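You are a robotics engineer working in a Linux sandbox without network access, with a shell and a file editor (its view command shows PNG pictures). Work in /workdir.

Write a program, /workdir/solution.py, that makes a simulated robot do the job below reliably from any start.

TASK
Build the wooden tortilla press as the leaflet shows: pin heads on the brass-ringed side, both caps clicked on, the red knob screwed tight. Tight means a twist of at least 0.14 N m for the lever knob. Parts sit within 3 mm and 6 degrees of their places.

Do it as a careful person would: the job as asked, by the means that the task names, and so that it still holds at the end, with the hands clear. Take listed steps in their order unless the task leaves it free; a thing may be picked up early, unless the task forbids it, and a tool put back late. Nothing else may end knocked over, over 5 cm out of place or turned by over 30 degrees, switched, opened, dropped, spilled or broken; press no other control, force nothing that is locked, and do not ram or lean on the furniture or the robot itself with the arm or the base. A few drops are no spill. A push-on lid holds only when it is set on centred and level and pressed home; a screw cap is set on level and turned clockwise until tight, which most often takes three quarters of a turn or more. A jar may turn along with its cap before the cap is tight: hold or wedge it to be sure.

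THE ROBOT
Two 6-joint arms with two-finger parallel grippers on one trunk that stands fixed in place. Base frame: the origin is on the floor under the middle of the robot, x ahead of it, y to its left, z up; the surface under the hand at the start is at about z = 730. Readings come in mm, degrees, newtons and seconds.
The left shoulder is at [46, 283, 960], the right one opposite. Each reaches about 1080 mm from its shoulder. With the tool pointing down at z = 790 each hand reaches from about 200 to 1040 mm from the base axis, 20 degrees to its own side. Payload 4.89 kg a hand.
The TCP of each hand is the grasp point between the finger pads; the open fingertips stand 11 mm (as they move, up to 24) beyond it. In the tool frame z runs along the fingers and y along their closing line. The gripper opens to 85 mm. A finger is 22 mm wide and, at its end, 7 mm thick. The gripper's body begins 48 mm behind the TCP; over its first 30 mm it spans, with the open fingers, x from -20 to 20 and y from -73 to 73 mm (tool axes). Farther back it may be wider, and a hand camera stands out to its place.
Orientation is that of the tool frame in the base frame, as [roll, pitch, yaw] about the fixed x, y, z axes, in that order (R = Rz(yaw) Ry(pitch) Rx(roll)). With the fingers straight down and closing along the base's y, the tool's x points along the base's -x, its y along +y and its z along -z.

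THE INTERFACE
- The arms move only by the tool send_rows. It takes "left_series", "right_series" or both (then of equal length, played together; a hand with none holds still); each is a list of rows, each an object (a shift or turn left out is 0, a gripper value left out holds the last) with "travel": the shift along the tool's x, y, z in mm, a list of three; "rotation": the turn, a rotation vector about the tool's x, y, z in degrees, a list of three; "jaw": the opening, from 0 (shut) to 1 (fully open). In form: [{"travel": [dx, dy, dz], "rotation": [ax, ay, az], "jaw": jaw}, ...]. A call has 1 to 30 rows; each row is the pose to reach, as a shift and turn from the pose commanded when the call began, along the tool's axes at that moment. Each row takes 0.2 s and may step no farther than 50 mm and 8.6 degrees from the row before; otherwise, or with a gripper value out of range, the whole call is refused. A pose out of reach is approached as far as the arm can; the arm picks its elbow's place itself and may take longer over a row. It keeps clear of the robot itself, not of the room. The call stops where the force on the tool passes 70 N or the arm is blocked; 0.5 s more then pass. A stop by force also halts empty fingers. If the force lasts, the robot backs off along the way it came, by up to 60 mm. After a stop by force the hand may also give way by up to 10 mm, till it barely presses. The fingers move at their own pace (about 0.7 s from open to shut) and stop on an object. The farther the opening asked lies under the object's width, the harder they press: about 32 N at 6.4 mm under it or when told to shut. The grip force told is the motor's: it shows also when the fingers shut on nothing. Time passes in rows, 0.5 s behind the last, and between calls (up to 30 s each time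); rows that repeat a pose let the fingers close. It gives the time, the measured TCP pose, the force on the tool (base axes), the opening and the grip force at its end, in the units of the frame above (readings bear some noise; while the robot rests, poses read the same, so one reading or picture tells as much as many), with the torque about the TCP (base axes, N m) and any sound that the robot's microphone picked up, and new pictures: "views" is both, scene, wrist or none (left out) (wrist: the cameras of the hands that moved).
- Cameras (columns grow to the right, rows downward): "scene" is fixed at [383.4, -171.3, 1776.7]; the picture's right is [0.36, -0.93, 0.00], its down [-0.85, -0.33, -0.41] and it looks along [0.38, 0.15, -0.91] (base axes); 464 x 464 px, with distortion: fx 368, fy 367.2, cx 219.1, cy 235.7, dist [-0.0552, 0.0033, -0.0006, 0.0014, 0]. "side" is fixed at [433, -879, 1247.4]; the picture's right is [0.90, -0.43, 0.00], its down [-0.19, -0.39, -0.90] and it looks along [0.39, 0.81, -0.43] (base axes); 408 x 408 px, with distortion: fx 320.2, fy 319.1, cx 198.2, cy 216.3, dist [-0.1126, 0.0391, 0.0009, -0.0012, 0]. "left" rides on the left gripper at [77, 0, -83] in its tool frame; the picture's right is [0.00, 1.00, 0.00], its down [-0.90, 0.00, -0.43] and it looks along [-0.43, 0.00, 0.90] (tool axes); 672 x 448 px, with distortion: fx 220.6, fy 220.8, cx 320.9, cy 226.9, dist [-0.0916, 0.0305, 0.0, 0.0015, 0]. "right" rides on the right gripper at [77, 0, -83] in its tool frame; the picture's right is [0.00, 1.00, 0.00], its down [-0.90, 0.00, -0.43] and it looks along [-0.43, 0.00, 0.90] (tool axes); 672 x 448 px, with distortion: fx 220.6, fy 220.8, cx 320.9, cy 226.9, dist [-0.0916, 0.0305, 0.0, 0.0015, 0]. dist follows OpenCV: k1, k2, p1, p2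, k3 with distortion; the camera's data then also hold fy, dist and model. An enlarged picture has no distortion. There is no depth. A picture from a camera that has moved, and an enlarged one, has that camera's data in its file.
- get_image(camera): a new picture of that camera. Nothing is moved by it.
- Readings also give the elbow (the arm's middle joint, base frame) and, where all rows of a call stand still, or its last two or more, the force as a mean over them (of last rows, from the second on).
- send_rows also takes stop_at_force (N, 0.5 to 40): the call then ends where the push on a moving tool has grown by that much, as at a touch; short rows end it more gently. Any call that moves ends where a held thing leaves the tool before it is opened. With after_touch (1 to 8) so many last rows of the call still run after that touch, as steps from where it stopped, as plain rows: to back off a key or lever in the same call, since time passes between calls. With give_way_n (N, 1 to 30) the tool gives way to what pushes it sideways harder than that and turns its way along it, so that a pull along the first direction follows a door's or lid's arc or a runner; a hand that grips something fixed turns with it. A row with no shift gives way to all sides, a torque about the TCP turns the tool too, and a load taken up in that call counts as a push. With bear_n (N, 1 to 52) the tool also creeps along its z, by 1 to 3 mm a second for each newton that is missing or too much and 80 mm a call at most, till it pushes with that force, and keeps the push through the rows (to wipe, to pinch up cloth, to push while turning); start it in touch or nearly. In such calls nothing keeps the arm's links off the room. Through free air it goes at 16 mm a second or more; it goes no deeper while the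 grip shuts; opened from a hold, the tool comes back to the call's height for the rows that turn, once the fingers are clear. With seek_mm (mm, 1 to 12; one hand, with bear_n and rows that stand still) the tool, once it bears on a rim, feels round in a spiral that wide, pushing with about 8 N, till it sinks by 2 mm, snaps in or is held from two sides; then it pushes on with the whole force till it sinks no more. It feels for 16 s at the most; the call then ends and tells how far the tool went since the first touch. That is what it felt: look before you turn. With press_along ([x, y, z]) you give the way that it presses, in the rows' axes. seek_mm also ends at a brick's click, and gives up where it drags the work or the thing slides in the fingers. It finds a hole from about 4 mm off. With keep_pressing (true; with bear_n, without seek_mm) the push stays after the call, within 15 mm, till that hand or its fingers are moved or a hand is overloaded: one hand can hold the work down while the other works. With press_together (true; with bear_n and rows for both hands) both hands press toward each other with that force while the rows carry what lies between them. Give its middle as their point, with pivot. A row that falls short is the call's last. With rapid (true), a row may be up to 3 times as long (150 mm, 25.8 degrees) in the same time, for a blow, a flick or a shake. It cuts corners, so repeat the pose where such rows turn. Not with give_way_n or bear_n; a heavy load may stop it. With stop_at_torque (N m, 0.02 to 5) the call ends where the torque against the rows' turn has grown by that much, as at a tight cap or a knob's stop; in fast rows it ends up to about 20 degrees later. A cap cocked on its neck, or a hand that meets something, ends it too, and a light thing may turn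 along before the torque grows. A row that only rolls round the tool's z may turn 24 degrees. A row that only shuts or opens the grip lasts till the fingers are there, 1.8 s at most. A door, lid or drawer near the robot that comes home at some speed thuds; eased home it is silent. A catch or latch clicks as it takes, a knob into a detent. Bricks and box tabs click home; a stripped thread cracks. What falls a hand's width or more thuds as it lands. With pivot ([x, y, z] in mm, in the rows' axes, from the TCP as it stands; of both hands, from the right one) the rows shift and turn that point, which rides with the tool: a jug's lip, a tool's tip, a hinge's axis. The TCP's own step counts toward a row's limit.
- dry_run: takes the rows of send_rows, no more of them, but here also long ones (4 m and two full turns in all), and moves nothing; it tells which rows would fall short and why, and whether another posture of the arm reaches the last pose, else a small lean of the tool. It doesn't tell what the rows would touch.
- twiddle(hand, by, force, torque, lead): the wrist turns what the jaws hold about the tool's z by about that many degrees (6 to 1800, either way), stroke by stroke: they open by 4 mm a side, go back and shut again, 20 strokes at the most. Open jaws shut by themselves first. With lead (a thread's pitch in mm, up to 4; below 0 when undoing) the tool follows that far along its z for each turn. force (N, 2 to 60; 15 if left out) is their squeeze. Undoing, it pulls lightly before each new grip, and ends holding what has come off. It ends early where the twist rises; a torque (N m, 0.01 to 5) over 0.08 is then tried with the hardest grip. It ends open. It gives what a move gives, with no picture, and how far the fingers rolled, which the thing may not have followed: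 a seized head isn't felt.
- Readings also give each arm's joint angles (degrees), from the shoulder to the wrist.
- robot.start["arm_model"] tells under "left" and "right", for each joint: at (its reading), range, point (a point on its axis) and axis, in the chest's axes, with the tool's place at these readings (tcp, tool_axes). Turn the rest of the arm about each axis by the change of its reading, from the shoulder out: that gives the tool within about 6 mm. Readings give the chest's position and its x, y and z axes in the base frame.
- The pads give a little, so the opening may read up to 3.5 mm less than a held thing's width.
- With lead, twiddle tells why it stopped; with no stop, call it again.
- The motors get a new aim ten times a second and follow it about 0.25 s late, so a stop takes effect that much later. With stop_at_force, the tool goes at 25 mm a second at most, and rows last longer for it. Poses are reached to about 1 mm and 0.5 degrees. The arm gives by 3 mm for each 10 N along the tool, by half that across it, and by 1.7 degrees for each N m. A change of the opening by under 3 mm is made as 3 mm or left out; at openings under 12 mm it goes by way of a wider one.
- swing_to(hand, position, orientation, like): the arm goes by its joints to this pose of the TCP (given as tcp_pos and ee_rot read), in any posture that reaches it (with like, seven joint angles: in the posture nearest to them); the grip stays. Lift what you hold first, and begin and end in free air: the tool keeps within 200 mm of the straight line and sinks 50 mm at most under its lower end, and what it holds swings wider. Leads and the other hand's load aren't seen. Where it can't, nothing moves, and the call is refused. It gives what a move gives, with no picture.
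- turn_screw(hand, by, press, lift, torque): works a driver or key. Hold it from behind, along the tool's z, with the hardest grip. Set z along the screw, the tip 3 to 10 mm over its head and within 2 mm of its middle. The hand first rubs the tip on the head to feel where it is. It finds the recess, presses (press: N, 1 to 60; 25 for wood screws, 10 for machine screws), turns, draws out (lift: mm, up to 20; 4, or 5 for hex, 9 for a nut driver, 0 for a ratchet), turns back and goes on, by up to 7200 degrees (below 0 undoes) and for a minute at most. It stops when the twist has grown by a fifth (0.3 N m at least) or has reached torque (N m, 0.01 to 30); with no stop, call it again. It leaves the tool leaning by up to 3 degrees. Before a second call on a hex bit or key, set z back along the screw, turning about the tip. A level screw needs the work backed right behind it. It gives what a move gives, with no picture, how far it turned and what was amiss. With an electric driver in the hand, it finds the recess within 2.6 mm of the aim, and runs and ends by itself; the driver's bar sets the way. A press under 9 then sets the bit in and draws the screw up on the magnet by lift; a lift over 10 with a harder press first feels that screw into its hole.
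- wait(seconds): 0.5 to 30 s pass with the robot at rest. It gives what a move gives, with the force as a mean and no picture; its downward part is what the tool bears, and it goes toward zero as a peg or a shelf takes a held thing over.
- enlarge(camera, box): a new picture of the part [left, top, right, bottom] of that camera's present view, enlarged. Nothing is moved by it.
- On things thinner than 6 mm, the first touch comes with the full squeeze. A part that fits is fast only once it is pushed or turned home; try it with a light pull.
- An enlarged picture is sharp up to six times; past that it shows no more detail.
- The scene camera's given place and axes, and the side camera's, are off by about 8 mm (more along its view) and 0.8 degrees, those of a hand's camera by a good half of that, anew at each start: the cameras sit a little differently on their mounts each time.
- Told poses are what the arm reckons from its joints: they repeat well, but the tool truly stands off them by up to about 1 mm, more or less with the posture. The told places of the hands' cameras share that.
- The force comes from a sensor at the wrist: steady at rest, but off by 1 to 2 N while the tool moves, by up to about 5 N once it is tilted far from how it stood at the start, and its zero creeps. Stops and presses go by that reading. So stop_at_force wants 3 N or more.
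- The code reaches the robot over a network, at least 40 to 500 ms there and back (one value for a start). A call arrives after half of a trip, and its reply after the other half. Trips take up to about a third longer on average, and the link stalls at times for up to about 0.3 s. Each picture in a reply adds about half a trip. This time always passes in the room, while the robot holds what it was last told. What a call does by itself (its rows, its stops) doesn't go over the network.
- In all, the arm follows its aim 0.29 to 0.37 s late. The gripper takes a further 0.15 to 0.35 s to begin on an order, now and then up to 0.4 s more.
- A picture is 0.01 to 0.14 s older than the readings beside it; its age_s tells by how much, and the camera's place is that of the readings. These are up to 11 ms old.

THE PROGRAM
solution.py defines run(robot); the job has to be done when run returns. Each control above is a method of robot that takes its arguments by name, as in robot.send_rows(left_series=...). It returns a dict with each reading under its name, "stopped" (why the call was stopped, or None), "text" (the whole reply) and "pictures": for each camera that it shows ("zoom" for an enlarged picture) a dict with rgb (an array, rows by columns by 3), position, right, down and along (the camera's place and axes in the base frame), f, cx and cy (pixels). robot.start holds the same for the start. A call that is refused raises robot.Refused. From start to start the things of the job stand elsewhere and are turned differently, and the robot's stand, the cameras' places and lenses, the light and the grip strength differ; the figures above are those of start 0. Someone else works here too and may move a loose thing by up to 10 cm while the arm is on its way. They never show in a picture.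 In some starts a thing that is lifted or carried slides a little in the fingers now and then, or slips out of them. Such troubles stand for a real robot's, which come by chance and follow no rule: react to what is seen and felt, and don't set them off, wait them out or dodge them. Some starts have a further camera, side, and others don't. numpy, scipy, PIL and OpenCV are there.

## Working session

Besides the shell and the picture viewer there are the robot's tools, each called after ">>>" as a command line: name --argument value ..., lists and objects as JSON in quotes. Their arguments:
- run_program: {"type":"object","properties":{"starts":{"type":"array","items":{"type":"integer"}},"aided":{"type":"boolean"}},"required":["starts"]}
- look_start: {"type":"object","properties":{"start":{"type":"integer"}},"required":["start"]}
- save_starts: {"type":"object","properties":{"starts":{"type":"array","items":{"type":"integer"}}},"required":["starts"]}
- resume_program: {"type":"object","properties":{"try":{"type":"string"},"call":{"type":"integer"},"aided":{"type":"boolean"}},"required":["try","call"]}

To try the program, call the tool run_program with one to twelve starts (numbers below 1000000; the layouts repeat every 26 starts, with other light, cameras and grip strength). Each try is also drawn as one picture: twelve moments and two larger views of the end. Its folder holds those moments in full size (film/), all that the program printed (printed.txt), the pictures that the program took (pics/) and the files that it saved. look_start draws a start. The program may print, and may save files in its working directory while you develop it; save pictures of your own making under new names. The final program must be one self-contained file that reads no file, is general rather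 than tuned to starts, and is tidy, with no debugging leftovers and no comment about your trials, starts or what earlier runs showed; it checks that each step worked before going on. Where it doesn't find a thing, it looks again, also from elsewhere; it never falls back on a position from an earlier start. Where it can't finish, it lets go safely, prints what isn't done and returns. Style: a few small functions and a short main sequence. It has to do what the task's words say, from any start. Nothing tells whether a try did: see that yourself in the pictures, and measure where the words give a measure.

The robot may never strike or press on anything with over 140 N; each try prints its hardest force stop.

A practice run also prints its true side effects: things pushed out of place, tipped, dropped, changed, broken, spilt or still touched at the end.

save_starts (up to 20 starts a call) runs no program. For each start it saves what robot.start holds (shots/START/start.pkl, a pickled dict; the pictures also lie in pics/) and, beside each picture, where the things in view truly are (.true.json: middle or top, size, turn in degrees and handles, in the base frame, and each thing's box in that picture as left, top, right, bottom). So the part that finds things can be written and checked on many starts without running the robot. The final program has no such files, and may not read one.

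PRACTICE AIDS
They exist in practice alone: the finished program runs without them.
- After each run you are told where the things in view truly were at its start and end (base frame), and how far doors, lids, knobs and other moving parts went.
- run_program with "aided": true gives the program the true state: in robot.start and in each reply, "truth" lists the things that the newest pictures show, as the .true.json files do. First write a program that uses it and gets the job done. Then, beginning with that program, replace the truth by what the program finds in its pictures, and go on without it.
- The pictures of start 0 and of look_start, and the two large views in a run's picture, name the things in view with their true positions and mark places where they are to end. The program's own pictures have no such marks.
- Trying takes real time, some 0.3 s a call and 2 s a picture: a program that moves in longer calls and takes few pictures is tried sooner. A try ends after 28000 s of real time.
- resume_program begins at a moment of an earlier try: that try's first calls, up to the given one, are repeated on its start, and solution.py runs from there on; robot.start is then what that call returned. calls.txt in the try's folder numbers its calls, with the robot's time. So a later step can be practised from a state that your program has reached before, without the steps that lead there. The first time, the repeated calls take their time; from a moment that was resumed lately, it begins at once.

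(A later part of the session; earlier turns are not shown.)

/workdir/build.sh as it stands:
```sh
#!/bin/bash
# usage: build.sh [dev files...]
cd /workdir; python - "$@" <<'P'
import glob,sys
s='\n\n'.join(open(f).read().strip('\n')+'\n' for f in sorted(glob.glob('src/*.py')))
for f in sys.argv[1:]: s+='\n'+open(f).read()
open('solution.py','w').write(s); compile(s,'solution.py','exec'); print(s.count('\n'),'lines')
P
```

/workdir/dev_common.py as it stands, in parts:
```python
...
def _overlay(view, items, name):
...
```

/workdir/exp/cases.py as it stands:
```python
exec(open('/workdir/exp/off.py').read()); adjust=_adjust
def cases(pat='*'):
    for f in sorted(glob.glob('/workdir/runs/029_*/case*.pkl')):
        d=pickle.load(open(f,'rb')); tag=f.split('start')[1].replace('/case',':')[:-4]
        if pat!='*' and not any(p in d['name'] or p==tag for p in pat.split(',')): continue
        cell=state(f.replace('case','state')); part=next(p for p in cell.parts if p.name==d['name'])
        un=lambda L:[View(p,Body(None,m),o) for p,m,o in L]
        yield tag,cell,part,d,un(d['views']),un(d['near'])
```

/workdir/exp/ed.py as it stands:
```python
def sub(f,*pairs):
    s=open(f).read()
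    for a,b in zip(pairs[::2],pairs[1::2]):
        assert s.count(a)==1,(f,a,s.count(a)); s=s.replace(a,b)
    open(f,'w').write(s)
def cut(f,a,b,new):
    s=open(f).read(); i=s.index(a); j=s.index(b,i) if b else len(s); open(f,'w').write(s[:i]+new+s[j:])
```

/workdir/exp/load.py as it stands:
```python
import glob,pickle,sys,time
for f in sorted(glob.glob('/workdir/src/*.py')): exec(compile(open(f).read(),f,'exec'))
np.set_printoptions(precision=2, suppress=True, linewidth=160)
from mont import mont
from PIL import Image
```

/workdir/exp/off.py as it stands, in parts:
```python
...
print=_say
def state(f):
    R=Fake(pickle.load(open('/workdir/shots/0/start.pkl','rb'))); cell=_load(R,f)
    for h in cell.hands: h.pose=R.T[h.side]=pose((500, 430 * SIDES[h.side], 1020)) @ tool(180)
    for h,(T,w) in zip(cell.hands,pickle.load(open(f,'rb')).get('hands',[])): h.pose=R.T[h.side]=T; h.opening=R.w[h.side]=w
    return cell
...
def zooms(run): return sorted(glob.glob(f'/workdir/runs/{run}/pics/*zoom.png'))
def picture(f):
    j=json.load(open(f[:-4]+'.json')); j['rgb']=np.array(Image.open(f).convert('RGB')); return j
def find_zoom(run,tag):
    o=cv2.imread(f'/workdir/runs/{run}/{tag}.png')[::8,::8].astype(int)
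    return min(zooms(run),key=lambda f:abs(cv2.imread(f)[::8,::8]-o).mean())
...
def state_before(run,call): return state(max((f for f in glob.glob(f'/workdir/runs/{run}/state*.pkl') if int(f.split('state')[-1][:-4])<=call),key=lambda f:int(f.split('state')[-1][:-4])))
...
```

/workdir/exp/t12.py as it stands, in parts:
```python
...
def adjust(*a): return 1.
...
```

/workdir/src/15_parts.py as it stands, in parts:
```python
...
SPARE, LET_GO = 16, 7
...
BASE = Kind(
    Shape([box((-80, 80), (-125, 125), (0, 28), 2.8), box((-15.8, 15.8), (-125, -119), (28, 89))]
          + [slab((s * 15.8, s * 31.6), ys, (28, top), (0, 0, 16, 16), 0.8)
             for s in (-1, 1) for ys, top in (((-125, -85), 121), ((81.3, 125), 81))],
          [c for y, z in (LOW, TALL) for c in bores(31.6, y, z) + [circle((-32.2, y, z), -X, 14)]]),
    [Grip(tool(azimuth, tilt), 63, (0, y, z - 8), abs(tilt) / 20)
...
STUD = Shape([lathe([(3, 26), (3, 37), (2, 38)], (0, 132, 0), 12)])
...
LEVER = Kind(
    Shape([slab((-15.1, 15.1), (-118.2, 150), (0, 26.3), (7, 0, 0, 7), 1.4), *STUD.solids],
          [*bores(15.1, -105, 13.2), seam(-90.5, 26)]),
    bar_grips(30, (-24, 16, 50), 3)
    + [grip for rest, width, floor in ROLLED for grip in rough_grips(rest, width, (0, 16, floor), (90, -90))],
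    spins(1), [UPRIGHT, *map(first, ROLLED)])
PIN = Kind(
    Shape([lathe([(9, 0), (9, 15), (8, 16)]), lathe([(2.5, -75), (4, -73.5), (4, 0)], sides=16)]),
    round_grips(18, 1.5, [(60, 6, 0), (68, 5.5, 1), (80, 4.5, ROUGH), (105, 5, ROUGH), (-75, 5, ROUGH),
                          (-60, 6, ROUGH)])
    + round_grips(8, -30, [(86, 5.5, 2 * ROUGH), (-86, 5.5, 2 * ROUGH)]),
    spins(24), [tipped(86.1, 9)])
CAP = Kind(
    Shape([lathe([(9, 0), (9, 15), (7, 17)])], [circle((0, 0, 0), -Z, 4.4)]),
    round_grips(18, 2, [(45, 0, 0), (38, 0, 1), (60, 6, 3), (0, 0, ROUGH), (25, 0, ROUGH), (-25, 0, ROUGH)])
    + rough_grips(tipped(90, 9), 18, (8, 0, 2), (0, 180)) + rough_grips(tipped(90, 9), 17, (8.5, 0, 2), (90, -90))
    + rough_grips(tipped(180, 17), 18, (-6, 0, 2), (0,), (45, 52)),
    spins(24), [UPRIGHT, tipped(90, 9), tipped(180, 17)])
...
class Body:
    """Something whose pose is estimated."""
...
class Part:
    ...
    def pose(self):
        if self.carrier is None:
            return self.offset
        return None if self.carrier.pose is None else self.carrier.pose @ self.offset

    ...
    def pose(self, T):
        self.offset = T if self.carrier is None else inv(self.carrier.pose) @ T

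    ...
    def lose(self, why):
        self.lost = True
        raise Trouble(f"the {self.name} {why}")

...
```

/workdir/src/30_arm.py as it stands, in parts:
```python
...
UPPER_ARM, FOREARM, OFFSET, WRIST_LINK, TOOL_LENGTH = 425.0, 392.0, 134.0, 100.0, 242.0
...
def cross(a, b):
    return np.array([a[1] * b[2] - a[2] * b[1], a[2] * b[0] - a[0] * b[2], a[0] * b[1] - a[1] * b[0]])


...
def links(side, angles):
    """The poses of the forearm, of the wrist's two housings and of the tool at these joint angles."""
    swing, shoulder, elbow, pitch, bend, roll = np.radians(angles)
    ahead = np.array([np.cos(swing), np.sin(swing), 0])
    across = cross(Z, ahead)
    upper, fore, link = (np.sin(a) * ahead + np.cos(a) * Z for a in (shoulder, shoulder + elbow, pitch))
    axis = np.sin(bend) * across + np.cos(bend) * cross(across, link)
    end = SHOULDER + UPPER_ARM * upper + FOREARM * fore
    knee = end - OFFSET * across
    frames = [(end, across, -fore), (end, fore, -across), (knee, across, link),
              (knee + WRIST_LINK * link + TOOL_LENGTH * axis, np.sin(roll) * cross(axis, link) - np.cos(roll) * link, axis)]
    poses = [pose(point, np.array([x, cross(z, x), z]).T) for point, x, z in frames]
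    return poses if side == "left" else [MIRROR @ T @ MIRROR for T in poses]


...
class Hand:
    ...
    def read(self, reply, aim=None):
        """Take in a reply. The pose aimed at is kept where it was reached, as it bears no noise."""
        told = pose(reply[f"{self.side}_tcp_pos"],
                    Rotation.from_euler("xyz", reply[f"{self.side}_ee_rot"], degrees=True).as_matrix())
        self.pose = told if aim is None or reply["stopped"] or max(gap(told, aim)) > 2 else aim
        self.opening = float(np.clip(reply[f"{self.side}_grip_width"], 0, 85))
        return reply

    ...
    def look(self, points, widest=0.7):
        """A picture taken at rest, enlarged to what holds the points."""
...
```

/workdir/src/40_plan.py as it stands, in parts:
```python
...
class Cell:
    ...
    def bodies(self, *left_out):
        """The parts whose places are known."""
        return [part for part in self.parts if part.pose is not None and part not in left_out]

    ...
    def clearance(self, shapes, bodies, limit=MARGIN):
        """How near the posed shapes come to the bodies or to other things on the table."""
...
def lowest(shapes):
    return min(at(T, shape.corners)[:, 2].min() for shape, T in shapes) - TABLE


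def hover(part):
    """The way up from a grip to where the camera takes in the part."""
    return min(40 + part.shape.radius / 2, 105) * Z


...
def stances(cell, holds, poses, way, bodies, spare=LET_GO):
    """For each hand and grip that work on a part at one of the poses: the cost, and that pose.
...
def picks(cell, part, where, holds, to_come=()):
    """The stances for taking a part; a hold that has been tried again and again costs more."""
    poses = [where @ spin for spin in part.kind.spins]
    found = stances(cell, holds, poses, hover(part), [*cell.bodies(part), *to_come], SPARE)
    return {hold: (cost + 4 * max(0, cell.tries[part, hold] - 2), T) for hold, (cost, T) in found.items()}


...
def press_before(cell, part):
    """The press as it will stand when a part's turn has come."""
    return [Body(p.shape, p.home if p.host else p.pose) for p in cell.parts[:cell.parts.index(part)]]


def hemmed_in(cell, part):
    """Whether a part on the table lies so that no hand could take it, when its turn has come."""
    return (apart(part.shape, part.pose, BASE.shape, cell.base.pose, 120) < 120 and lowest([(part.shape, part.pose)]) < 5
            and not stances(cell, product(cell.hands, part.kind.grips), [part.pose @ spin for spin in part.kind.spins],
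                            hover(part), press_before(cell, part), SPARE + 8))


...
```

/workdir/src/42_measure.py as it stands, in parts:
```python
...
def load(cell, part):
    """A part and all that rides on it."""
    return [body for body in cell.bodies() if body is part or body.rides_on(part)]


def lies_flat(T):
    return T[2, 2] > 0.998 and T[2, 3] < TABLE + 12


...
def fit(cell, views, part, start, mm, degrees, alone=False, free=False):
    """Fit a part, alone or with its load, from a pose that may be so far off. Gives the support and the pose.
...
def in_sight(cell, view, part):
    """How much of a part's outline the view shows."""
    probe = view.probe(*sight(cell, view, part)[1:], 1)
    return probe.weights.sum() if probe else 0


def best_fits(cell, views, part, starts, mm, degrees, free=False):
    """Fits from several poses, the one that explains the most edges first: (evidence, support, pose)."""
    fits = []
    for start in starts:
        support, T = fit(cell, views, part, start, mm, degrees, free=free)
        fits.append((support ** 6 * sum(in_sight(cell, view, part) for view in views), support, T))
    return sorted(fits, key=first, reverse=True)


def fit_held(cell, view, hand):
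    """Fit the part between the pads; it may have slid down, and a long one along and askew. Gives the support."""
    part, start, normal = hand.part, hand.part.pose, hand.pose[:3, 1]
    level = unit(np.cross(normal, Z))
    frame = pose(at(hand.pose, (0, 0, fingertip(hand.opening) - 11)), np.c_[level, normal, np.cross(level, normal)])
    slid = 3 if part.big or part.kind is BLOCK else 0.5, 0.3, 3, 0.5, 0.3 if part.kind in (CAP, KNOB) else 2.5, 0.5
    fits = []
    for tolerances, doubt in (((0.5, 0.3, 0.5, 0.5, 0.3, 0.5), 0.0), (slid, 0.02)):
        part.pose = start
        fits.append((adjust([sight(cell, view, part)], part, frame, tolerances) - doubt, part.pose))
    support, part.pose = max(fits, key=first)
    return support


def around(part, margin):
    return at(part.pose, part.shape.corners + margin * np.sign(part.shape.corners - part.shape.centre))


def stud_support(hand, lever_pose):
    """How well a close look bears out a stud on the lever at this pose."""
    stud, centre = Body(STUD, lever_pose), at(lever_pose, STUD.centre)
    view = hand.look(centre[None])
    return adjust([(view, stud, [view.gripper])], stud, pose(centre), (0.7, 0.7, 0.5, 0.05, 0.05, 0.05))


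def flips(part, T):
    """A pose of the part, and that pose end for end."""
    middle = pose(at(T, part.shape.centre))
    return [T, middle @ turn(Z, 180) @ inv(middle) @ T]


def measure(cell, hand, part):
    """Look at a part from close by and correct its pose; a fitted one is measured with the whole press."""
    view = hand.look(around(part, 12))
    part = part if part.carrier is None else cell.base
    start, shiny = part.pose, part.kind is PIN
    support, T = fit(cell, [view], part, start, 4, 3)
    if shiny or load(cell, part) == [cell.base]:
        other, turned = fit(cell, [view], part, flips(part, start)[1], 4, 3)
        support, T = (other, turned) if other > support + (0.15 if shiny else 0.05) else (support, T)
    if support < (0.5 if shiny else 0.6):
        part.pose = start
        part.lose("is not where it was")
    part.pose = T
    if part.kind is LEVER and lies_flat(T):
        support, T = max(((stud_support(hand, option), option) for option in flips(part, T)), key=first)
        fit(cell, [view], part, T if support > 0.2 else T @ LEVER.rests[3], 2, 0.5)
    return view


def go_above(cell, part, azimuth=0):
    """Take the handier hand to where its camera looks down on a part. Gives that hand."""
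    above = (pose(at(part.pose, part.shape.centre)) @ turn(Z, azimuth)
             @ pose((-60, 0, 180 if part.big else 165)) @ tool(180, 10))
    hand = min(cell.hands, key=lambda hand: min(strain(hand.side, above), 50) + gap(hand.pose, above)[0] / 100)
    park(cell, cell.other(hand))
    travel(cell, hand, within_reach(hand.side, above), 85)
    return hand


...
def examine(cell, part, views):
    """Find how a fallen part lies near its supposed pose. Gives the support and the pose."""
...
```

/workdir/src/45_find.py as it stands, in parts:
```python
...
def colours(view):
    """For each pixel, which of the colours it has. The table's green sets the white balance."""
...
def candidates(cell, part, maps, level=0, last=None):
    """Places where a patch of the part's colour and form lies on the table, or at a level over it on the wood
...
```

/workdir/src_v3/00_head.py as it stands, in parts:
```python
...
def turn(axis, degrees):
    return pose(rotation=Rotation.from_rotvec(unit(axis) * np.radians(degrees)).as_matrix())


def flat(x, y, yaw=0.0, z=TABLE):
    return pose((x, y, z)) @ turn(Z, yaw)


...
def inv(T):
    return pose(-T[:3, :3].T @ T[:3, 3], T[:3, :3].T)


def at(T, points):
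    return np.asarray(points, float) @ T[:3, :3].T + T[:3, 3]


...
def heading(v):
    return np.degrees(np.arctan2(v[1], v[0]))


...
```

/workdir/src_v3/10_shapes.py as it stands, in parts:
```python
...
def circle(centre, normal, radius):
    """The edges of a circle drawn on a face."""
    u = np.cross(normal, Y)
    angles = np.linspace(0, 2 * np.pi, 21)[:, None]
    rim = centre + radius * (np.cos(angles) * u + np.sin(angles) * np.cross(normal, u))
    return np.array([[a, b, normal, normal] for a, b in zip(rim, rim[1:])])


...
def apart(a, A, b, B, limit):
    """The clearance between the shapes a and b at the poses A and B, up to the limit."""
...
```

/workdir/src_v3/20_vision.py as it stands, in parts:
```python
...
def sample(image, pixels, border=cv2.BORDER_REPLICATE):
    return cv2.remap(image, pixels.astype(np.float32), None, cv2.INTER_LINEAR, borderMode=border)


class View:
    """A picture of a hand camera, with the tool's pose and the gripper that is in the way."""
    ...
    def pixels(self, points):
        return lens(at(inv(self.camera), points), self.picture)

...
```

```bash
cd /workdir && cat > exp/n4.py <<'E'
exec(open('/workdir/exp/cases.py').read())
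for tag,cell,part,d,views,near in cases(sys.argv[1]):
    t=d['truth']; maps=[(v,colours(v)) for v in views]; last,part.pose=part.pose,None
    C=sorted(((s,T,l) for l in ((0,) if part.big else (0,25,50)) for s,T in candidates(cell,part,maps,l,last) if not l or cell.clearance([(part.shape,T)],cell.bodies())<12),key=first,reverse=True)
    part.pose=C[0][1]; t0=time.time(); s,T=examine(cell,part,near)
    print(tag,part.name,f"sup {s:.2f}",(at(T,part.shape.centre)-t['centre']).round(0),'tilt',t['tilt'],f"{np.degrees(np.arccos(T[2,2].clip(-1,1))):.0f} yaw {t['yaw']:.0f} {heading(T[:3,0]):.0f} {heading(T[:3,2]):.0f}",f'{time.time()-t0:.0f}s',flush=True)
E
export OMP_NUM_THREADS=1 OPENBLAS_NUM_THREADS=1; (timeout 560 python exp/n4.py cap,knob > v/a.txt 2>&1 & timeout 560 python exp/n4.py pin,block,1:351,10:339,32:335,8:324 > v/b.txt 2>&1; wait); cat v/a.txt v/b.txt
cat > /tmp/d.py <<'E'
exec(open('/workdir/exp/off.py').read()); adjust=_adjust
for tag,call in (('o026',258),('o059',540)):
    cell=state_before('031_start3',call); Z_=zooms('031_start3'); i=Z_.index(find_zoom('031_start3',tag))
    V=[View(picture(f),cell.hands[1].mount,85) for f in Z_[i:i+3]]; p=cell.parts[8]; p.pose=flat(*{'o026':(870,-402),'o059':(857,-409)}[tag])
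    s,T=examine(cell,p,V); print(s,T[2,2],T[:3,3])
E
python /tmp/d.py
```

```text
1:146 lid cap sup 1.00 [-1.  0.  0.] tilt 0 0 yaw -151 -1 0 2s
1:268 lever cap sup 0.88 [0. 0. 0.] tilt 90 90 yaw 56 -50 146 2s
1:307 knob sup 0.98 [-1.  0.  0.] tilt 0 0 yaw 66 3 0 2s
10:256 lever cap sup 0.95 [-0.  1.  0.] tilt 180 0 yaw -35 1 0 2s
10:297 knob sup 0.74 [-0.  0.  1.] tilt 94 94 yaw -49 -138 42 3s
32:161 lid cap sup 0.84 [-0.  0. -2.] tilt 90 90 yaw -170 -87 100 2s
32:255 lever cap sup 0.91 [-0. -0.  0.] tilt 180 0 yaw 146 0 28 2s
32:293 knob sup 0.35 [-12.   1.  26.] tilt 94 94 yaw 100 72 -108 3s
7:146 lid cap sup 1.00 [1. 0. 0.] tilt 180 0 yaw -61 2 0 2s
7:266 lever cap sup 0.87 [ 0. -0.  0.] tilt 90 90 yaw 8 116 -82 2s
7:304 knob sup 0.91 [ 1. -1.  0.] tilt 180 180 yaw 51 177 -39 3s
8:148 lid cap sup 0.98 [0. 1. 0.] tilt 180 0 yaw 87 0 0 2s
8:280 knob sup 0.78 [-1.  0.  1.] tilt 94 94 yaw -13 94 -86 2s
1:104 lid pin sup 0.86 [-0.  1.  1.] tilt 94 87 yaw 126 -10 76 3s
1:184 block sup 0.97 [ 0. -0.  0.] tilt 0 0 yaw 87 -93 0 1s
1:225 lever pin sup 0.86 [-1.  1. -0.] tilt 94 86 yaw 12 86 86 0s
1:351 lever sup 0.97 [-1. -0.  0.] tilt 0 0 yaw -176 -176 0 1s
10:107 lid pin sup 0.94 [-1.  1. -0.] tilt 94 86 yaw 34 108 108 0s
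10:177 block sup 0.96 [ 0.  1. -1.] tilt 180 0 yaw -67 -67 99 1s
10:216 lever pin sup 0.84 [-1.  1. -0.] tilt 94 86 yaw 29 101 101 0s
10:339 lever sup 0.95 [-1.  0.  0.] tilt 90 90 yaw 21 -147 101 1s
32:119 lid pin sup 0.50 [ 326. -256.  -42.] tilt 0 86 yaw 94 -100 -100 1s
32:211 lever pin sup 0.85 [-0.  0. -0.] tilt 94 86 yaw 111 157 157 0s
32:335 lever sup 0.84 [ -4. -15.   0.] tilt 90 90 yaw 17 -94 -59 1s
7:103 lid pin sup 0.95 [-0.  1. -0.] tilt 94 86 yaw -117 68 68 0s
7:186 block sup 0.96 [ 0. -0.  0.] tilt 0 0 yaw -123 -123 0 1s
8:106 lid pin sup 0.91 [-2. -0. -0.] tilt 94 86 yaw 29 102 102 0s
8:186 block sup 0.92 [-1.  2.  0.] tilt 180 0 yaw -38 142 0 1s
8:227 lever pin sup 0.89 [-1.  0. -0.] tilt 94 86 yaw 3 78 78 0s
8:324 lever sup 0.90 [-8. -8.  1.] tilt 85 95 yaw -74 107 -141 11s
0.67707990632797 -0.9999999770731905 [ 869.65 -402.02  760.7 ]
0.7412414001495419 -0.9999999925976619 [ 856.78 -408.69  760.7 ]
```

```bash
cd /workdir && sed -i 's/fits.append((support \*\* 6 \* sum(/fits.append(((support - 0.5) * sum(/' src/42_measure.py && cat > /tmp/d.py <<'E'
exec(open('/workdir/exp/off.py').read()); adjust=_adjust
ims=[]
for tag,call in (('o026',258),('o059',540)):
    cell=state_before('031_start3',call); Z_=zooms('031_start3'); i=Z_.index(find_zoom('031_start3',tag))
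    V=[View(picture(f),cell.hands[1].mount,85) for f in Z_[i:i+3]]; p=cell.parts[8]; P=flat(*{'o026':(870,-402),'o059':(857,-409)}[tag])
    for r in (0,2):
        s,T=fit(cell,V,p,P@p.kind.rests[r],3,2); print(r,s,T[:3,3],[round(in_sight(cell,v,p)) for v in V],[round(fit(cell,[v],p,T,.5,.5)[0],2) for v in V]); p.pose=T
        if tag=='o026':
          for k,v in enumerate(V): _overlay(v,[(p,[v.gripper],(255,255,0))],f'v/k{r}{k}.png')
E
python /tmp/d.py; python - <<'E'
import cv2,numpy as np
cv2.imwrite('/workdir/v/m.png',np.vstack([np.hstack([cv2.resize(cv2.imread(f'/workdir/v/k{r}{k}.png')[114:334,206:466],None,fx=1.5,fy=1.5) for k in range(3)]) for r in (0,2)]))
E
```

```text
0 0.7307424510012328 [ 868.13 -401.96  728.  ] [60, 50, 51] [np.float64(0.97), np.float64(0.99), np.float64(0.99)]
2 0.6568458718197832 [ 869.69 -401.93  762.85] [107, 89, 92] [np.float64(0.7), np.float64(0.54), np.float64(0.57)]
0 0.7593506665923198 [ 855.41 -408.74  727.89] [60, 51, 51] [np.float64(0.99), np.float64(0.97), np.float64(0.99)]
2 0.7317112730288121 [ 856.78 -408.69  763.09] [106, 89, 92] [np.float64(0.74), np.float64(0.62), np.float64(0.73)]
```

```bash
cd /workdir && cat > /tmp/e.py <<'E'
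exec(open('exp/ed.py').read())
cut('src/42_measure.py','def best_fits(','def fit_held(','''def best_fits(cell, views, part, starts, mm, degrees, free):
    """Fits from several poses, the one that explains the most edges first: (evidence, support, pose).
    Each view judges a fit after a small shift of its own, as the views do not quite agree."""
    fits = []
    for start in starts:
        _, T = fit(cell, views, part, start, mm, degrees, free=free)
        supports, amounts = np.array([(fit(cell, [view], part, T, 0.7, 0.2)[0], in_sight(cell, view, part))
                                      for view in views]).T
        fits.append(((supports - 0.55) @ amounts, np.average(supports, weights=amounts + 1), T))
    return sorted(fits, key=first, reverse=True)


''')
E
python /tmp/e.py; export OMP_NUM_THREADS=1 OPENBLAS_NUM_THREADS=1; (timeout 560 python exp/n4.py cap,knob > v/a.txt 2>&1 & timeout 560 python exp/n4.py pin,block,1:351,10:339,32:335,8:324 > v/b.txt 2>&1; wait); cat v/a.txt v/b.txt
cat > /tmp/d.py <<'E'
exec(open('/workdir/exp/off.py').read()); adjust=_adjust
for tag,call in (('o026',258),('o059',540)):
    cell=state_before('031_start3',call); Z_=zooms('031_start3'); i=Z_.index(find_zoom('031_start3',tag))
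    V=[View(picture(f),cell.hands[1].mount,85) for f in Z_[i:i+3]]; p=cell.parts[8]; p.pose=flat(*{'o026':(870,-402),'o059':(857,-409)}[tag])
    s,T=examine(cell,p,V); print(s,T[2,2],T[:3,3])
E
python /tmp/d.py
```

```text
1:146 lid cap sup 0.99 [-1.  0.  0.] tilt 0 0 yaw -151 -1 0 4s
1:268 lever cap sup 0.95 [0. 0. 0.] tilt 90 90 yaw 56 -76 149 4s
1:307 knob sup 0.98 [-1.  0.  0.] tilt 0 0 yaw 66 2 0 5s
10:256 lever cap sup 0.90 [-1.  0.  1.] tilt 180 180 yaw -35 -179 61 3s
10:297 knob sup 0.83 [-0.  0.  1.] tilt 94 94 yaw -49 -138 42 5s
32:161 lid cap sup 0.95 [-0.  0. -1.] tilt 90 90 yaw -170 -105 99 4s
32:255 lever cap sup 0.83 [-0.  0. -2.] tilt 180 180 yaw 146 -179 -133 3s
32:293 knob sup 0.39 [-10.  -2.  25.] tilt 94 94 yaw 100 91 -89 5s
7:146 lid cap sup 0.98 [1. 0. 0.] tilt 180 0 yaw -61 2 0 3s
7:266 lever cap sup 0.90 [ 1. -0.  0.] tilt 90 90 yaw 8 -104 -80 3s
7:304 knob sup 0.94 [ 1. -1.  0.] tilt 180 180 yaw 51 177 -39 5s
8:148 lid cap sup 0.88 [-0.  1.  1.] tilt 180 180 yaw 87 -179 20 4s
8:280 knob sup 0.82 [-1.  0.  1.] tilt 94 94 yaw -13 94 -86 5s
1:104 lid pin sup 0.95 [-0.  1. -0.] tilt 94 86 yaw 126 76 76 1s
1:184 block sup 0.98 [ 0. -0.  0.] tilt 0 0 yaw 87 -93 0 1s
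1:225 lever pin sup 0.95 [-1.  1. -0.] tilt 94 86 yaw 12 86 86 1s
1:351 lever sup 0.97 [-1. -0.  0.] tilt 0 0 yaw -176 -176 0 3s
10:107 lid pin sup 0.91 [-1.  1. -0.] tilt 94 86 yaw 34 108 108 1s
10:177 block sup 0.99 [ 0.  1. -1.] tilt 180 0 yaw -67 113 100 1s
10:216 lever pin sup 0.91 [-1.  1. -0.] tilt 94 86 yaw 29 101 101 1s
10:339 lever sup 0.97 [-1.  0.  0.] tilt 90 90 yaw 21 -147 101 3s
32:119 lid pin sup 0.50 [ 326. -256.  -42.] tilt 0 86 yaw 94 -100 -100 2s
32:211 lever pin sup 0.86 [-0.  0. -0.] tilt 94 86 yaw 111 157 157 1s
32:335 lever sup 0.83 [-10.  -5.   0.] tilt 90 90 yaw 17 85 121 3s
7:103 lid pin sup 0.95 [-0.  1. -0.] tilt 94 86 yaw -117 68 68 1s
7:186 block sup 0.98 [ 0. -1.  0.] tilt 0 0 yaw -123 -123 0 1s
8:106 lid pin sup 0.93 [-2. -0. -0.] tilt 94 86 yaw 29 102 102 1s
8:186 block sup 0.99 [-1.  2.  0.] tilt 180 0 yaw -38 142 0 1s
8:227 lever pin sup 0.91 [-1.  0. -0.] tilt 94 86 yaw 3 78 78 1s
8:324 lever sup 0.89 [-1.  1.  0.] tilt 85 88 yaw -74 -59 39 20s
0.986432314506446 1.0 [ 868.11 -401.98  730.  ]
0.9854910968757568 1.0 [ 855.39 -408.77  730.  ]
```

```bash
cd /workdir && export OMP_NUM_THREADS=1 OPENBLAS_NUM_THREADS=1; cat > /tmp/d.py <<'E'
exec(open('/workdir/exp/cases.py').read())
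rows=[]
for tag,cell,p,d,views,near in cases('1:146,10:256,32:255,7:146,8:148'):
    t=d['truth']; P=flat(*t['centre'][:2],0,t['centre'][2]-8.5); ims=[]
    for r in (0,2):
        s,T=fit(cell,near,p,P@p.kind.rests[r],2,2); print(tag,t['tilt'],r,round(s,2),[round(in_sight(cell,v,p)) for v in near],[round(float(fit(cell,[v],p,T,.7,.2)[0]),2) for v in near]); p.pose=T
    _overlay(near[0],[(p,[near[0].gripper],(255,255,0))],'v/k.png'); u,w=near[0].pixels(at(T,p.shape.centre)[None])[0].astype(int)
    c=lambda im:cv2.resize(im[w-55:w+55,u-55:u+55],None,fx=2,fy=2)
    rows.append(np.vstack([c(cv2.imread('v/k.png')),c(near[0].picture['rgb'][...,::-1])]))
cv2.imwrite('v/m.png',np.hstack(rows))
E
python /tmp/d.py
```

```text
1:146 0 0 1.0 [34, 37, 35] [0.99, 0.99, 0.99]
1:146 0 2 0.62 [52, 56, 53] [0.73, 0.73, 0.73]
10:256 180 0 0.95 [22, 6, 39] [0.98, 0.93, 0.95]
10:256 180 2 0.78 [38, 7, 59] [0.84, 0.86, 0.95]
32:255 180 0 0.95 [25, 33, 31] [0.98, 0.86, 0.98]
32:255 180 2 0.77 [42, 52, 51] [0.81, 0.85, 0.82]
7:146 180 0 1.0 [34, 37, 35] [0.97, 0.99, 0.99]
7:146 180 2 0.79 [51, 56, 53] [0.8, 0.83, 0.83]
8:148 180 0 0.97 [40, 34, 34] [0.96, 0.97, 0.99]
8:148 180 2 0.88 [61, 50, 50] [0.88, 0.85, 0.9]
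```

View /workdir/v/m.png

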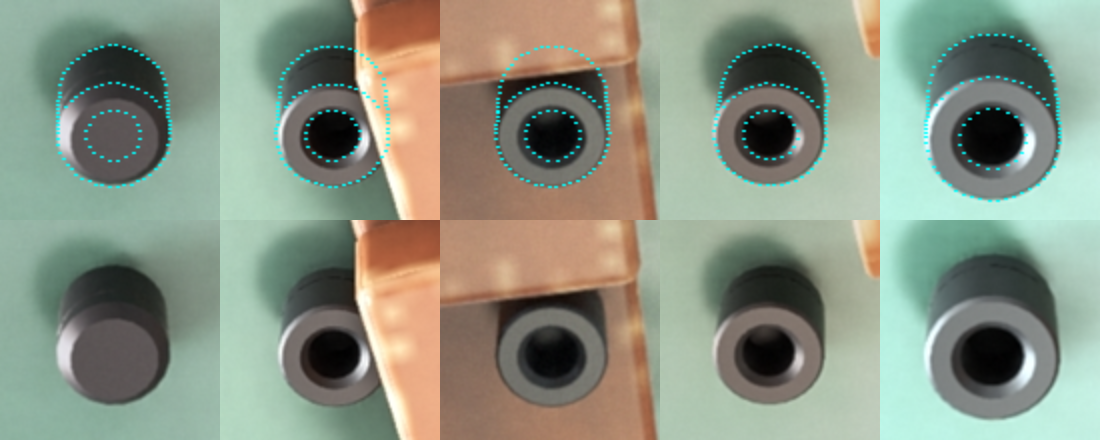

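```bash
cd /workdir && cat > /tmp/e.py <<'E'
exec(open('exp/ed.py').read())
sub('src/42_measure.py','''def flips(part, T):''','''def shows_bore(view, top):
    """Whether the middle of a cap's upper end, at this point, is darker than its rim."""
    ring = circle(0, Z, 1)[:, 0]
    middle, rim = (np.median(sample(view.logs, view.pixels(top + radius * ring)[None])) for radius in (1.5, 6.3))
    return rim - middle > 0.25


def flips(part, T):''',
'''    part.pose = T
    if part.kind is LEVER''','''    part.pose = T
    if part.kind is CAP and abs(T[2, 2]) > 0.99:
        middle = at(T, part.shape.centre)
        if shows_bore(view, middle + 8.5 * Z) != (T[2, 2] < 0):
            part.pose = T @ CAP.rests[2]
    if part.kind is LEVER''')
E
python /tmp/e.py; export OMP_NUM_THREADS=1 OPENBLAS_NUM_THREADS=1; cat > /tmp/d.py <<'E'
exec(open('/workdir/exp/cases.py').read())
import re
def val(view,top):
    ring = circle(0, Z, 1)[:, 0]
    m,r=(np.median(sample(view.logs, view.pixels(top + radius * ring)[None])) for radius in (1.5, 6.3)); return round(float(r-m),2)
for tag,cell,p,d,views,near in cases('1:146,10:256,32:255,7:146,8:148'):
    t=d['truth']; P=flat(*t['centre'][:2],0,t['centre'][2]-8.5)
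    print(tag,t['tilt'],[val(v,at(fit(cell,[v],p,P,2,2)[1],p.shape.centre)+8.5*Z) for v in near])
out={}
for run in sorted(glob.glob('/workdir/runs/02[0278]_*')+glob.glob('/workdir/runs/03[01]_*')):
    L=open(run+'/log.txt').read(); run=run.split('/')[-1]
    for tag,tilt in re.findall(r'fit (o\d+) f1[23]\d\d \w+ cap sup (?:0.[6-9]|1).*\n +measured .* t(0|180) ',L):
        cell=state(glob.glob(f'/workdir/runs/{run}/state*.pkl')[0]); f=find_zoom(run,tag); pic=picture(f)
        for q in cell.parts: q.carrier=q.offset=None
        best=None
        for h in cell.hands:
            v=View(pic,h.mount,34); C=v.camera; ray=C[:3,:3]@np.array([(336-pic['cx'])/pic['f'],(224-pic['cy'])/pic['f'],1]); c=C[:3,3]+ray*(738.5-C[2,3])/ray[2]
            p=cell.parts[3]; s,T=fit(cell,[v],p,flat(*c[:2]),5,2)
            if not best or s>best[0]: best=(s,val(v,at(T,p.shape.centre)+8.5*Z))
        out.setdefault(tilt,[]).append(best[1] if best[0]>.6 else None)
print(out)
E
timeout 560 python /tmp/d.py
```

```text
1:146 0 [0.02, 0.01, 0.0]
10:256 180 [1.6, -0.02, 1.7]
32:255 180 [1.58, 1.27, 1.61]
7:146 180 [1.67, 1.49, 1.65]
8:148 180 [1.83, 1.63, 1.84]
{'0': [-0.02, 0.03, 0.01, 0.08, -0.0, 0.01, -0.01, 0.0, -0.0, 0.02, 0.0, -0.04, 0.01, 0.13, -0.01, 0.01, -0.0, -0.01, -0.0, 0.01, 0.01, -0.0, -0.01, 0.04, 0.06, 0.02, 0.02, 0.08, 0.03, 0.09, 0.02, 0.01, 0.05, 0.01, 0.01, 0.0, 0.01, 0.0, 0.01, -0.03, 0.01, 0.01, 0.01, 0.0, -0.02, 0.01, 0.05, 0.11, 0.12, 0.01, 0.12, 0.0, 0.06], '180': [1.18, 1.29, 1.21]}
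```

```bash
cd /workdir && sed -i 's/return rim - middle > 0.25/return rim - middle > 0.6/' src/42_measure.py && ./build.sh && awk 'length>120{print FILENAME":"FNR": "length": "$0}' src/*.py; python - <<'E'
import ast,re,collections
s=open('/workdir/solution.py').read(); t=ast.parse(s)
names=collections.Counter(re.findall(r'[A-Za-z_]\w*',s))
for n in ast.walk(t):
    if isinstance(n,(ast.FunctionDef,ast.ClassDef)) and names[n.name]<2: print('unused',n.name)
    if isinstance(n,ast.Name) and isinstance(n.ctx,ast.Store) and names[n.id]<2: print('unused var',n.id)
    if isinstance(n,ast.Attribute) and isinstance(n.ctx,ast.Store) and names[n.attr]<2: print('unused attr',n.attr)
    if isinstance(n,ast.FunctionDef):
        used={x.id for x in ast.walk(n) if isinstance(x,ast.Name) and isinstance(x.ctx,ast.Load)}
        for a in n.args.args:
            if a.arg not in used and a.arg!='self': print('unused arg',n.name,a.arg)
        if n.end_lineno-n.lineno>22: print('long',n.name,n.end_lineno-n.lineno)
E
python -m pyflakes solution.py 2>&1 | head
```

```text
1596 lines
src/30_arm.py:41: 124:               (knee + WRIST_LINK * link + TOOL_LENGTH * axis, np.sin(roll) * cross(axis, link) - np.cos(roll) * link, axis)]
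src/40_plan.py:133: 121:     righting = picks(cell, part, spot, product(cell.hands, [grip for grip in part.kind.grips if grip.pose[2, 2] < -0.5]))
src/40_plan.py:189: 121:     return (apart(part.shape, part.pose, BASE.shape, cell.base.pose, 120) < 120 and lowest([(part.shape, part.pose)]) < 5
src/42_measure.py:44: 121:     return adjust(sights, part, pose(at(part.pose, part.shape.centre)), (mm, mm, height, lean, lean, degrees)), part.pose
long candidates 23
python3.13: No module named pyflakes
```

```bash
cd /workdir && cat > /tmp/e.py <<'E'
exec(open('exp/ed.py').read())
sub('src/30_arm.py','''    knee = end - OFFSET * across
    frames = [(end, across, -fore), (end, fore, -across), (knee, across, link),
              (knee + WRIST_LINK * link + TOOL_LENGTH * axis, np.sin(roll) * cross(axis, link) - np.cos(roll) * link, axis)]
''','''    knee, rolled = end - OFFSET * across, np.sin(roll) * cross(axis, link) - np.cos(roll) * link
    frames = [(end, across, -fore), (end, fore, -across), (knee, across, link),
              (knee + WRIST_LINK * link + TOOL_LENGTH * axis, rolled, axis)]
''')
sub('src/40_plan.py','''    righting = picks(cell, part, spot, product(cell.hands, [grip for grip in part.kind.grips if grip.pose[2, 2] < -0.5]))
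''','''    from_above = [grip for grip in part.kind.grips if grip.pose[2, 2] < -0.5]
    righting = picks(cell, part, spot, product(cell.hands, from_above))
''','''    return (apart(part.shape, part.pose, BASE.shape, cell.base.pose, 120) < 120 and lowest([(part.shape, part.pose)]) < 5
            and not stances(cell, product(cell.hands, part.kind.grips), [part.pose @ spin for spin in part.kind.spins],
                            hover(part), press_before(cell, part), SPARE + 8))
''','''    holds, poses = product(cell.hands, part.kind.grips), [part.pose @ spin for spin in part.kind.spins]
    return (apart(part.shape, part.pose, BASE.shape, cell.base.pose, 120) < 120
            and not stances(cell, holds, poses, hover(part), press_before(cell, part), SPARE + 8))
''','"""Whether a part on the table lies so','"""Whether a part lies so')
sub('src/42_measure.py','''    return adjust(sights, part, pose(at(part.pose, part.shape.centre)), (mm, mm, height, lean, lean, degrees)), part.pose
''','''    support = adjust(sights, part, pose(at(part.pose, part.shape.centre)), (mm, mm, height, lean, lean, degrees))
    return support, part.pose
''')
cut('src/42_measure.py','def stud_support(','def go_above(','''def flips(part, T):
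    """A pose of the part, and that pose end for end."""
    middle = pose(at(T, part.shape.centre))
    return [T, middle @ turn(Z, 180) @ inv(middle) @ T]


def stud_support(hand, lever_pose):
    """How well a close look bears out a stud on the lever at this pose."""
    stud, centre = Body(STUD, lever_pose), at(lever_pose, STUD.centre)
    view = hand.look(centre[None])
    return adjust([(view, stud, [view.gripper])], stud, pose(centre), (0.7, 0.7, 0.5, 0.05, 0.05, 0.05))


def shows_bore(view, cap):
    """Whether the upper end of a standing cap is darker in the middle than at the rim."""
    top, ring = at(cap.pose, cap.shape.centre) + 8.5 * Z, circle(0, Z, 1)[:, 0]
    middle, rim = (np.median(sample(view.logs, view.pixels(top + radius * ring)[None])) for radius in (1.5, 6.3))
    return rim - middle > 0.6


def check_ends(cell, hand, view, part):
    """Correct which way round a cap stands or a lever lies, as their outlines hardly tell."""
    if part.kind is CAP and abs(part.pose[2, 2]) > 0.99 and shows_bore(view, part) == (part.pose[2, 2] > 0):
        part.pose = part.pose @ CAP.rests[2]
    if part.kind is LEVER and lies_flat(part.pose):
        support, T = max(((stud_support(hand, option), option) for option in flips(part, part.pose)), key=first)
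        fit(cell, [view], part, T if support > 0.2 else T @ LEVER.rests[3], 2, 0.5)


def measure(cell, hand, part):
    """Look at a part from close by and correct its pose; a fitted one is measured with the whole press."""
    view = hand.look(around(part, 12))
    part = part if part.carrier is None else cell.base
    start, shiny = part.pose, part.kind is PIN
    support, T = fit(cell, [view], part, start, 4, 3)
    if shiny or load(cell, part) == [cell.base]:
        other, turned = fit(cell, [view], part, flips(part, start)[1], 4, 3)
        support, T = (other, turned) if other > support + (0.15 if shiny else 0.05) else (support, T)
    if support < (0.5 if shiny else 0.6):
        part.pose = start
        part.lose("is not where it was")
    part.pose = T
    check_ends(cell, hand, view, part)
    return view


''')
E
python /tmp/e.py; ./build.sh && awk 'length>120{print FILENAME":"FNR": "length": "$0}' src/*.py; ./fuzz.sh 1; rm -rf src_v4; cp -r src src_v4
```

```text
1601 lines
0 site[711. -42.]12 base:l0 lid:l1 pin:l3 cap:r4 block:r2 lever:r2 pin:l3 cap:r3 knob:r1 moved[ 736. -254.] knob:r1 knob:r3 sim 401 cpu 23
1 site[764. -73.]24 base:r0 lid:l2 pin:l6 cap:r3 block:r2 moved[ 768. -309.] block:r2 lever:r12 lever:r3 pin:l3 cap:r3 knob:r3 knob:r8 sim 447 cpu 17
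2 site[813. -83.]12 base:l0 lid:l2 pin:r8 cap:r6 cap:l3 block:r2 lever:r4 moved[ 810. -419.] lever:r4 lever:r3 pin:l3 pin:r3 cap:r8 cap:l4 knob:r0 knob:l0 sim 606 cpu 61
3 site[ 726. -176.]0 base:r0 lid:l2 pin:l3 cap:r3 block:r4 lever:r4 pin:l3 moved[704. 226.] pin:l3 cap:r3 knob:r1 knob:r1 sim 430 cpu 8
4 site[826. -52.]0 lid:l15 lid:l1 pin:l3 pin:r3 cap:l4 block:r3 lever:r19 lever:r3 pin:l3 pin:r3 cap:r8 cap:l6 knob:r0 moved[ 805. -350.] knob:r0 knob:l0 sim 601 cpu 49
5 site[ 723. -140.]12 block:l2 base:r0 lid:l1 pin:l3 cap:r5 moved[ 947. -249.] cap:r4 block:r2 lever:r2 pin:l3 cap:r3 knob:r1 knob:r3 sim 444 cpu 34
6 site[ 821. -168.]12 base:r0 lid:l6 lid:l2 pin:r3 cap:l6 block:r2 lever:r3 pin:l4 moved[827. 160.] pin:l4 pin:r4 cap:l4 knob:r6 knob:r0 knob:r0 sim 524 cpu 23
7 site[ 715. -135.]0 base:r0 lid:l1 pin:l4 moved[679.  91.] pin:l3 cap:r3 block:r2 lever:r2 pin:l3 cap:r3 knob:r6 knob:r1 knob:r1 sim 439 cpu 23
8 site[ 714. -109.]12 base:r0 lid:l1 moved[850. 191.] lid:l0 pin:l3 cap:r7 block:r2 lever:r2 pin:l3 cap:r3 knob:r2 knob:r4 sim 447 cpu 24
9 site[ 730. -162.]0 cap:l1 base:r0 lid:l6 lid:r4 pin:l3 cap:r3 block:r5 lever:r2 lever:r2 pin:l3 moved[789.  50.] pin:l3 cap:r3 knob:r1 knob:r2 sim 536 cpu 57
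10 site[ 716. -196.]12 base:r0 lid:l4 pin:l3 cap:r3 block:r2 lever:r2 pin:l3 moved[655. 194.] pin:l3 cap:r3 knob:r0 knob:r0 sim 426 cpu 9
11 site[723. -86.]24 cap:r0 knob:l2 base:r0 lid:l1 pin:l4 cap:r3 block:r2 lever:r2 moved[ 833. -381.] lever:r2 pin:l3 cap:r3 knob:r1 knob:r2 sim 484 cpu 56
```

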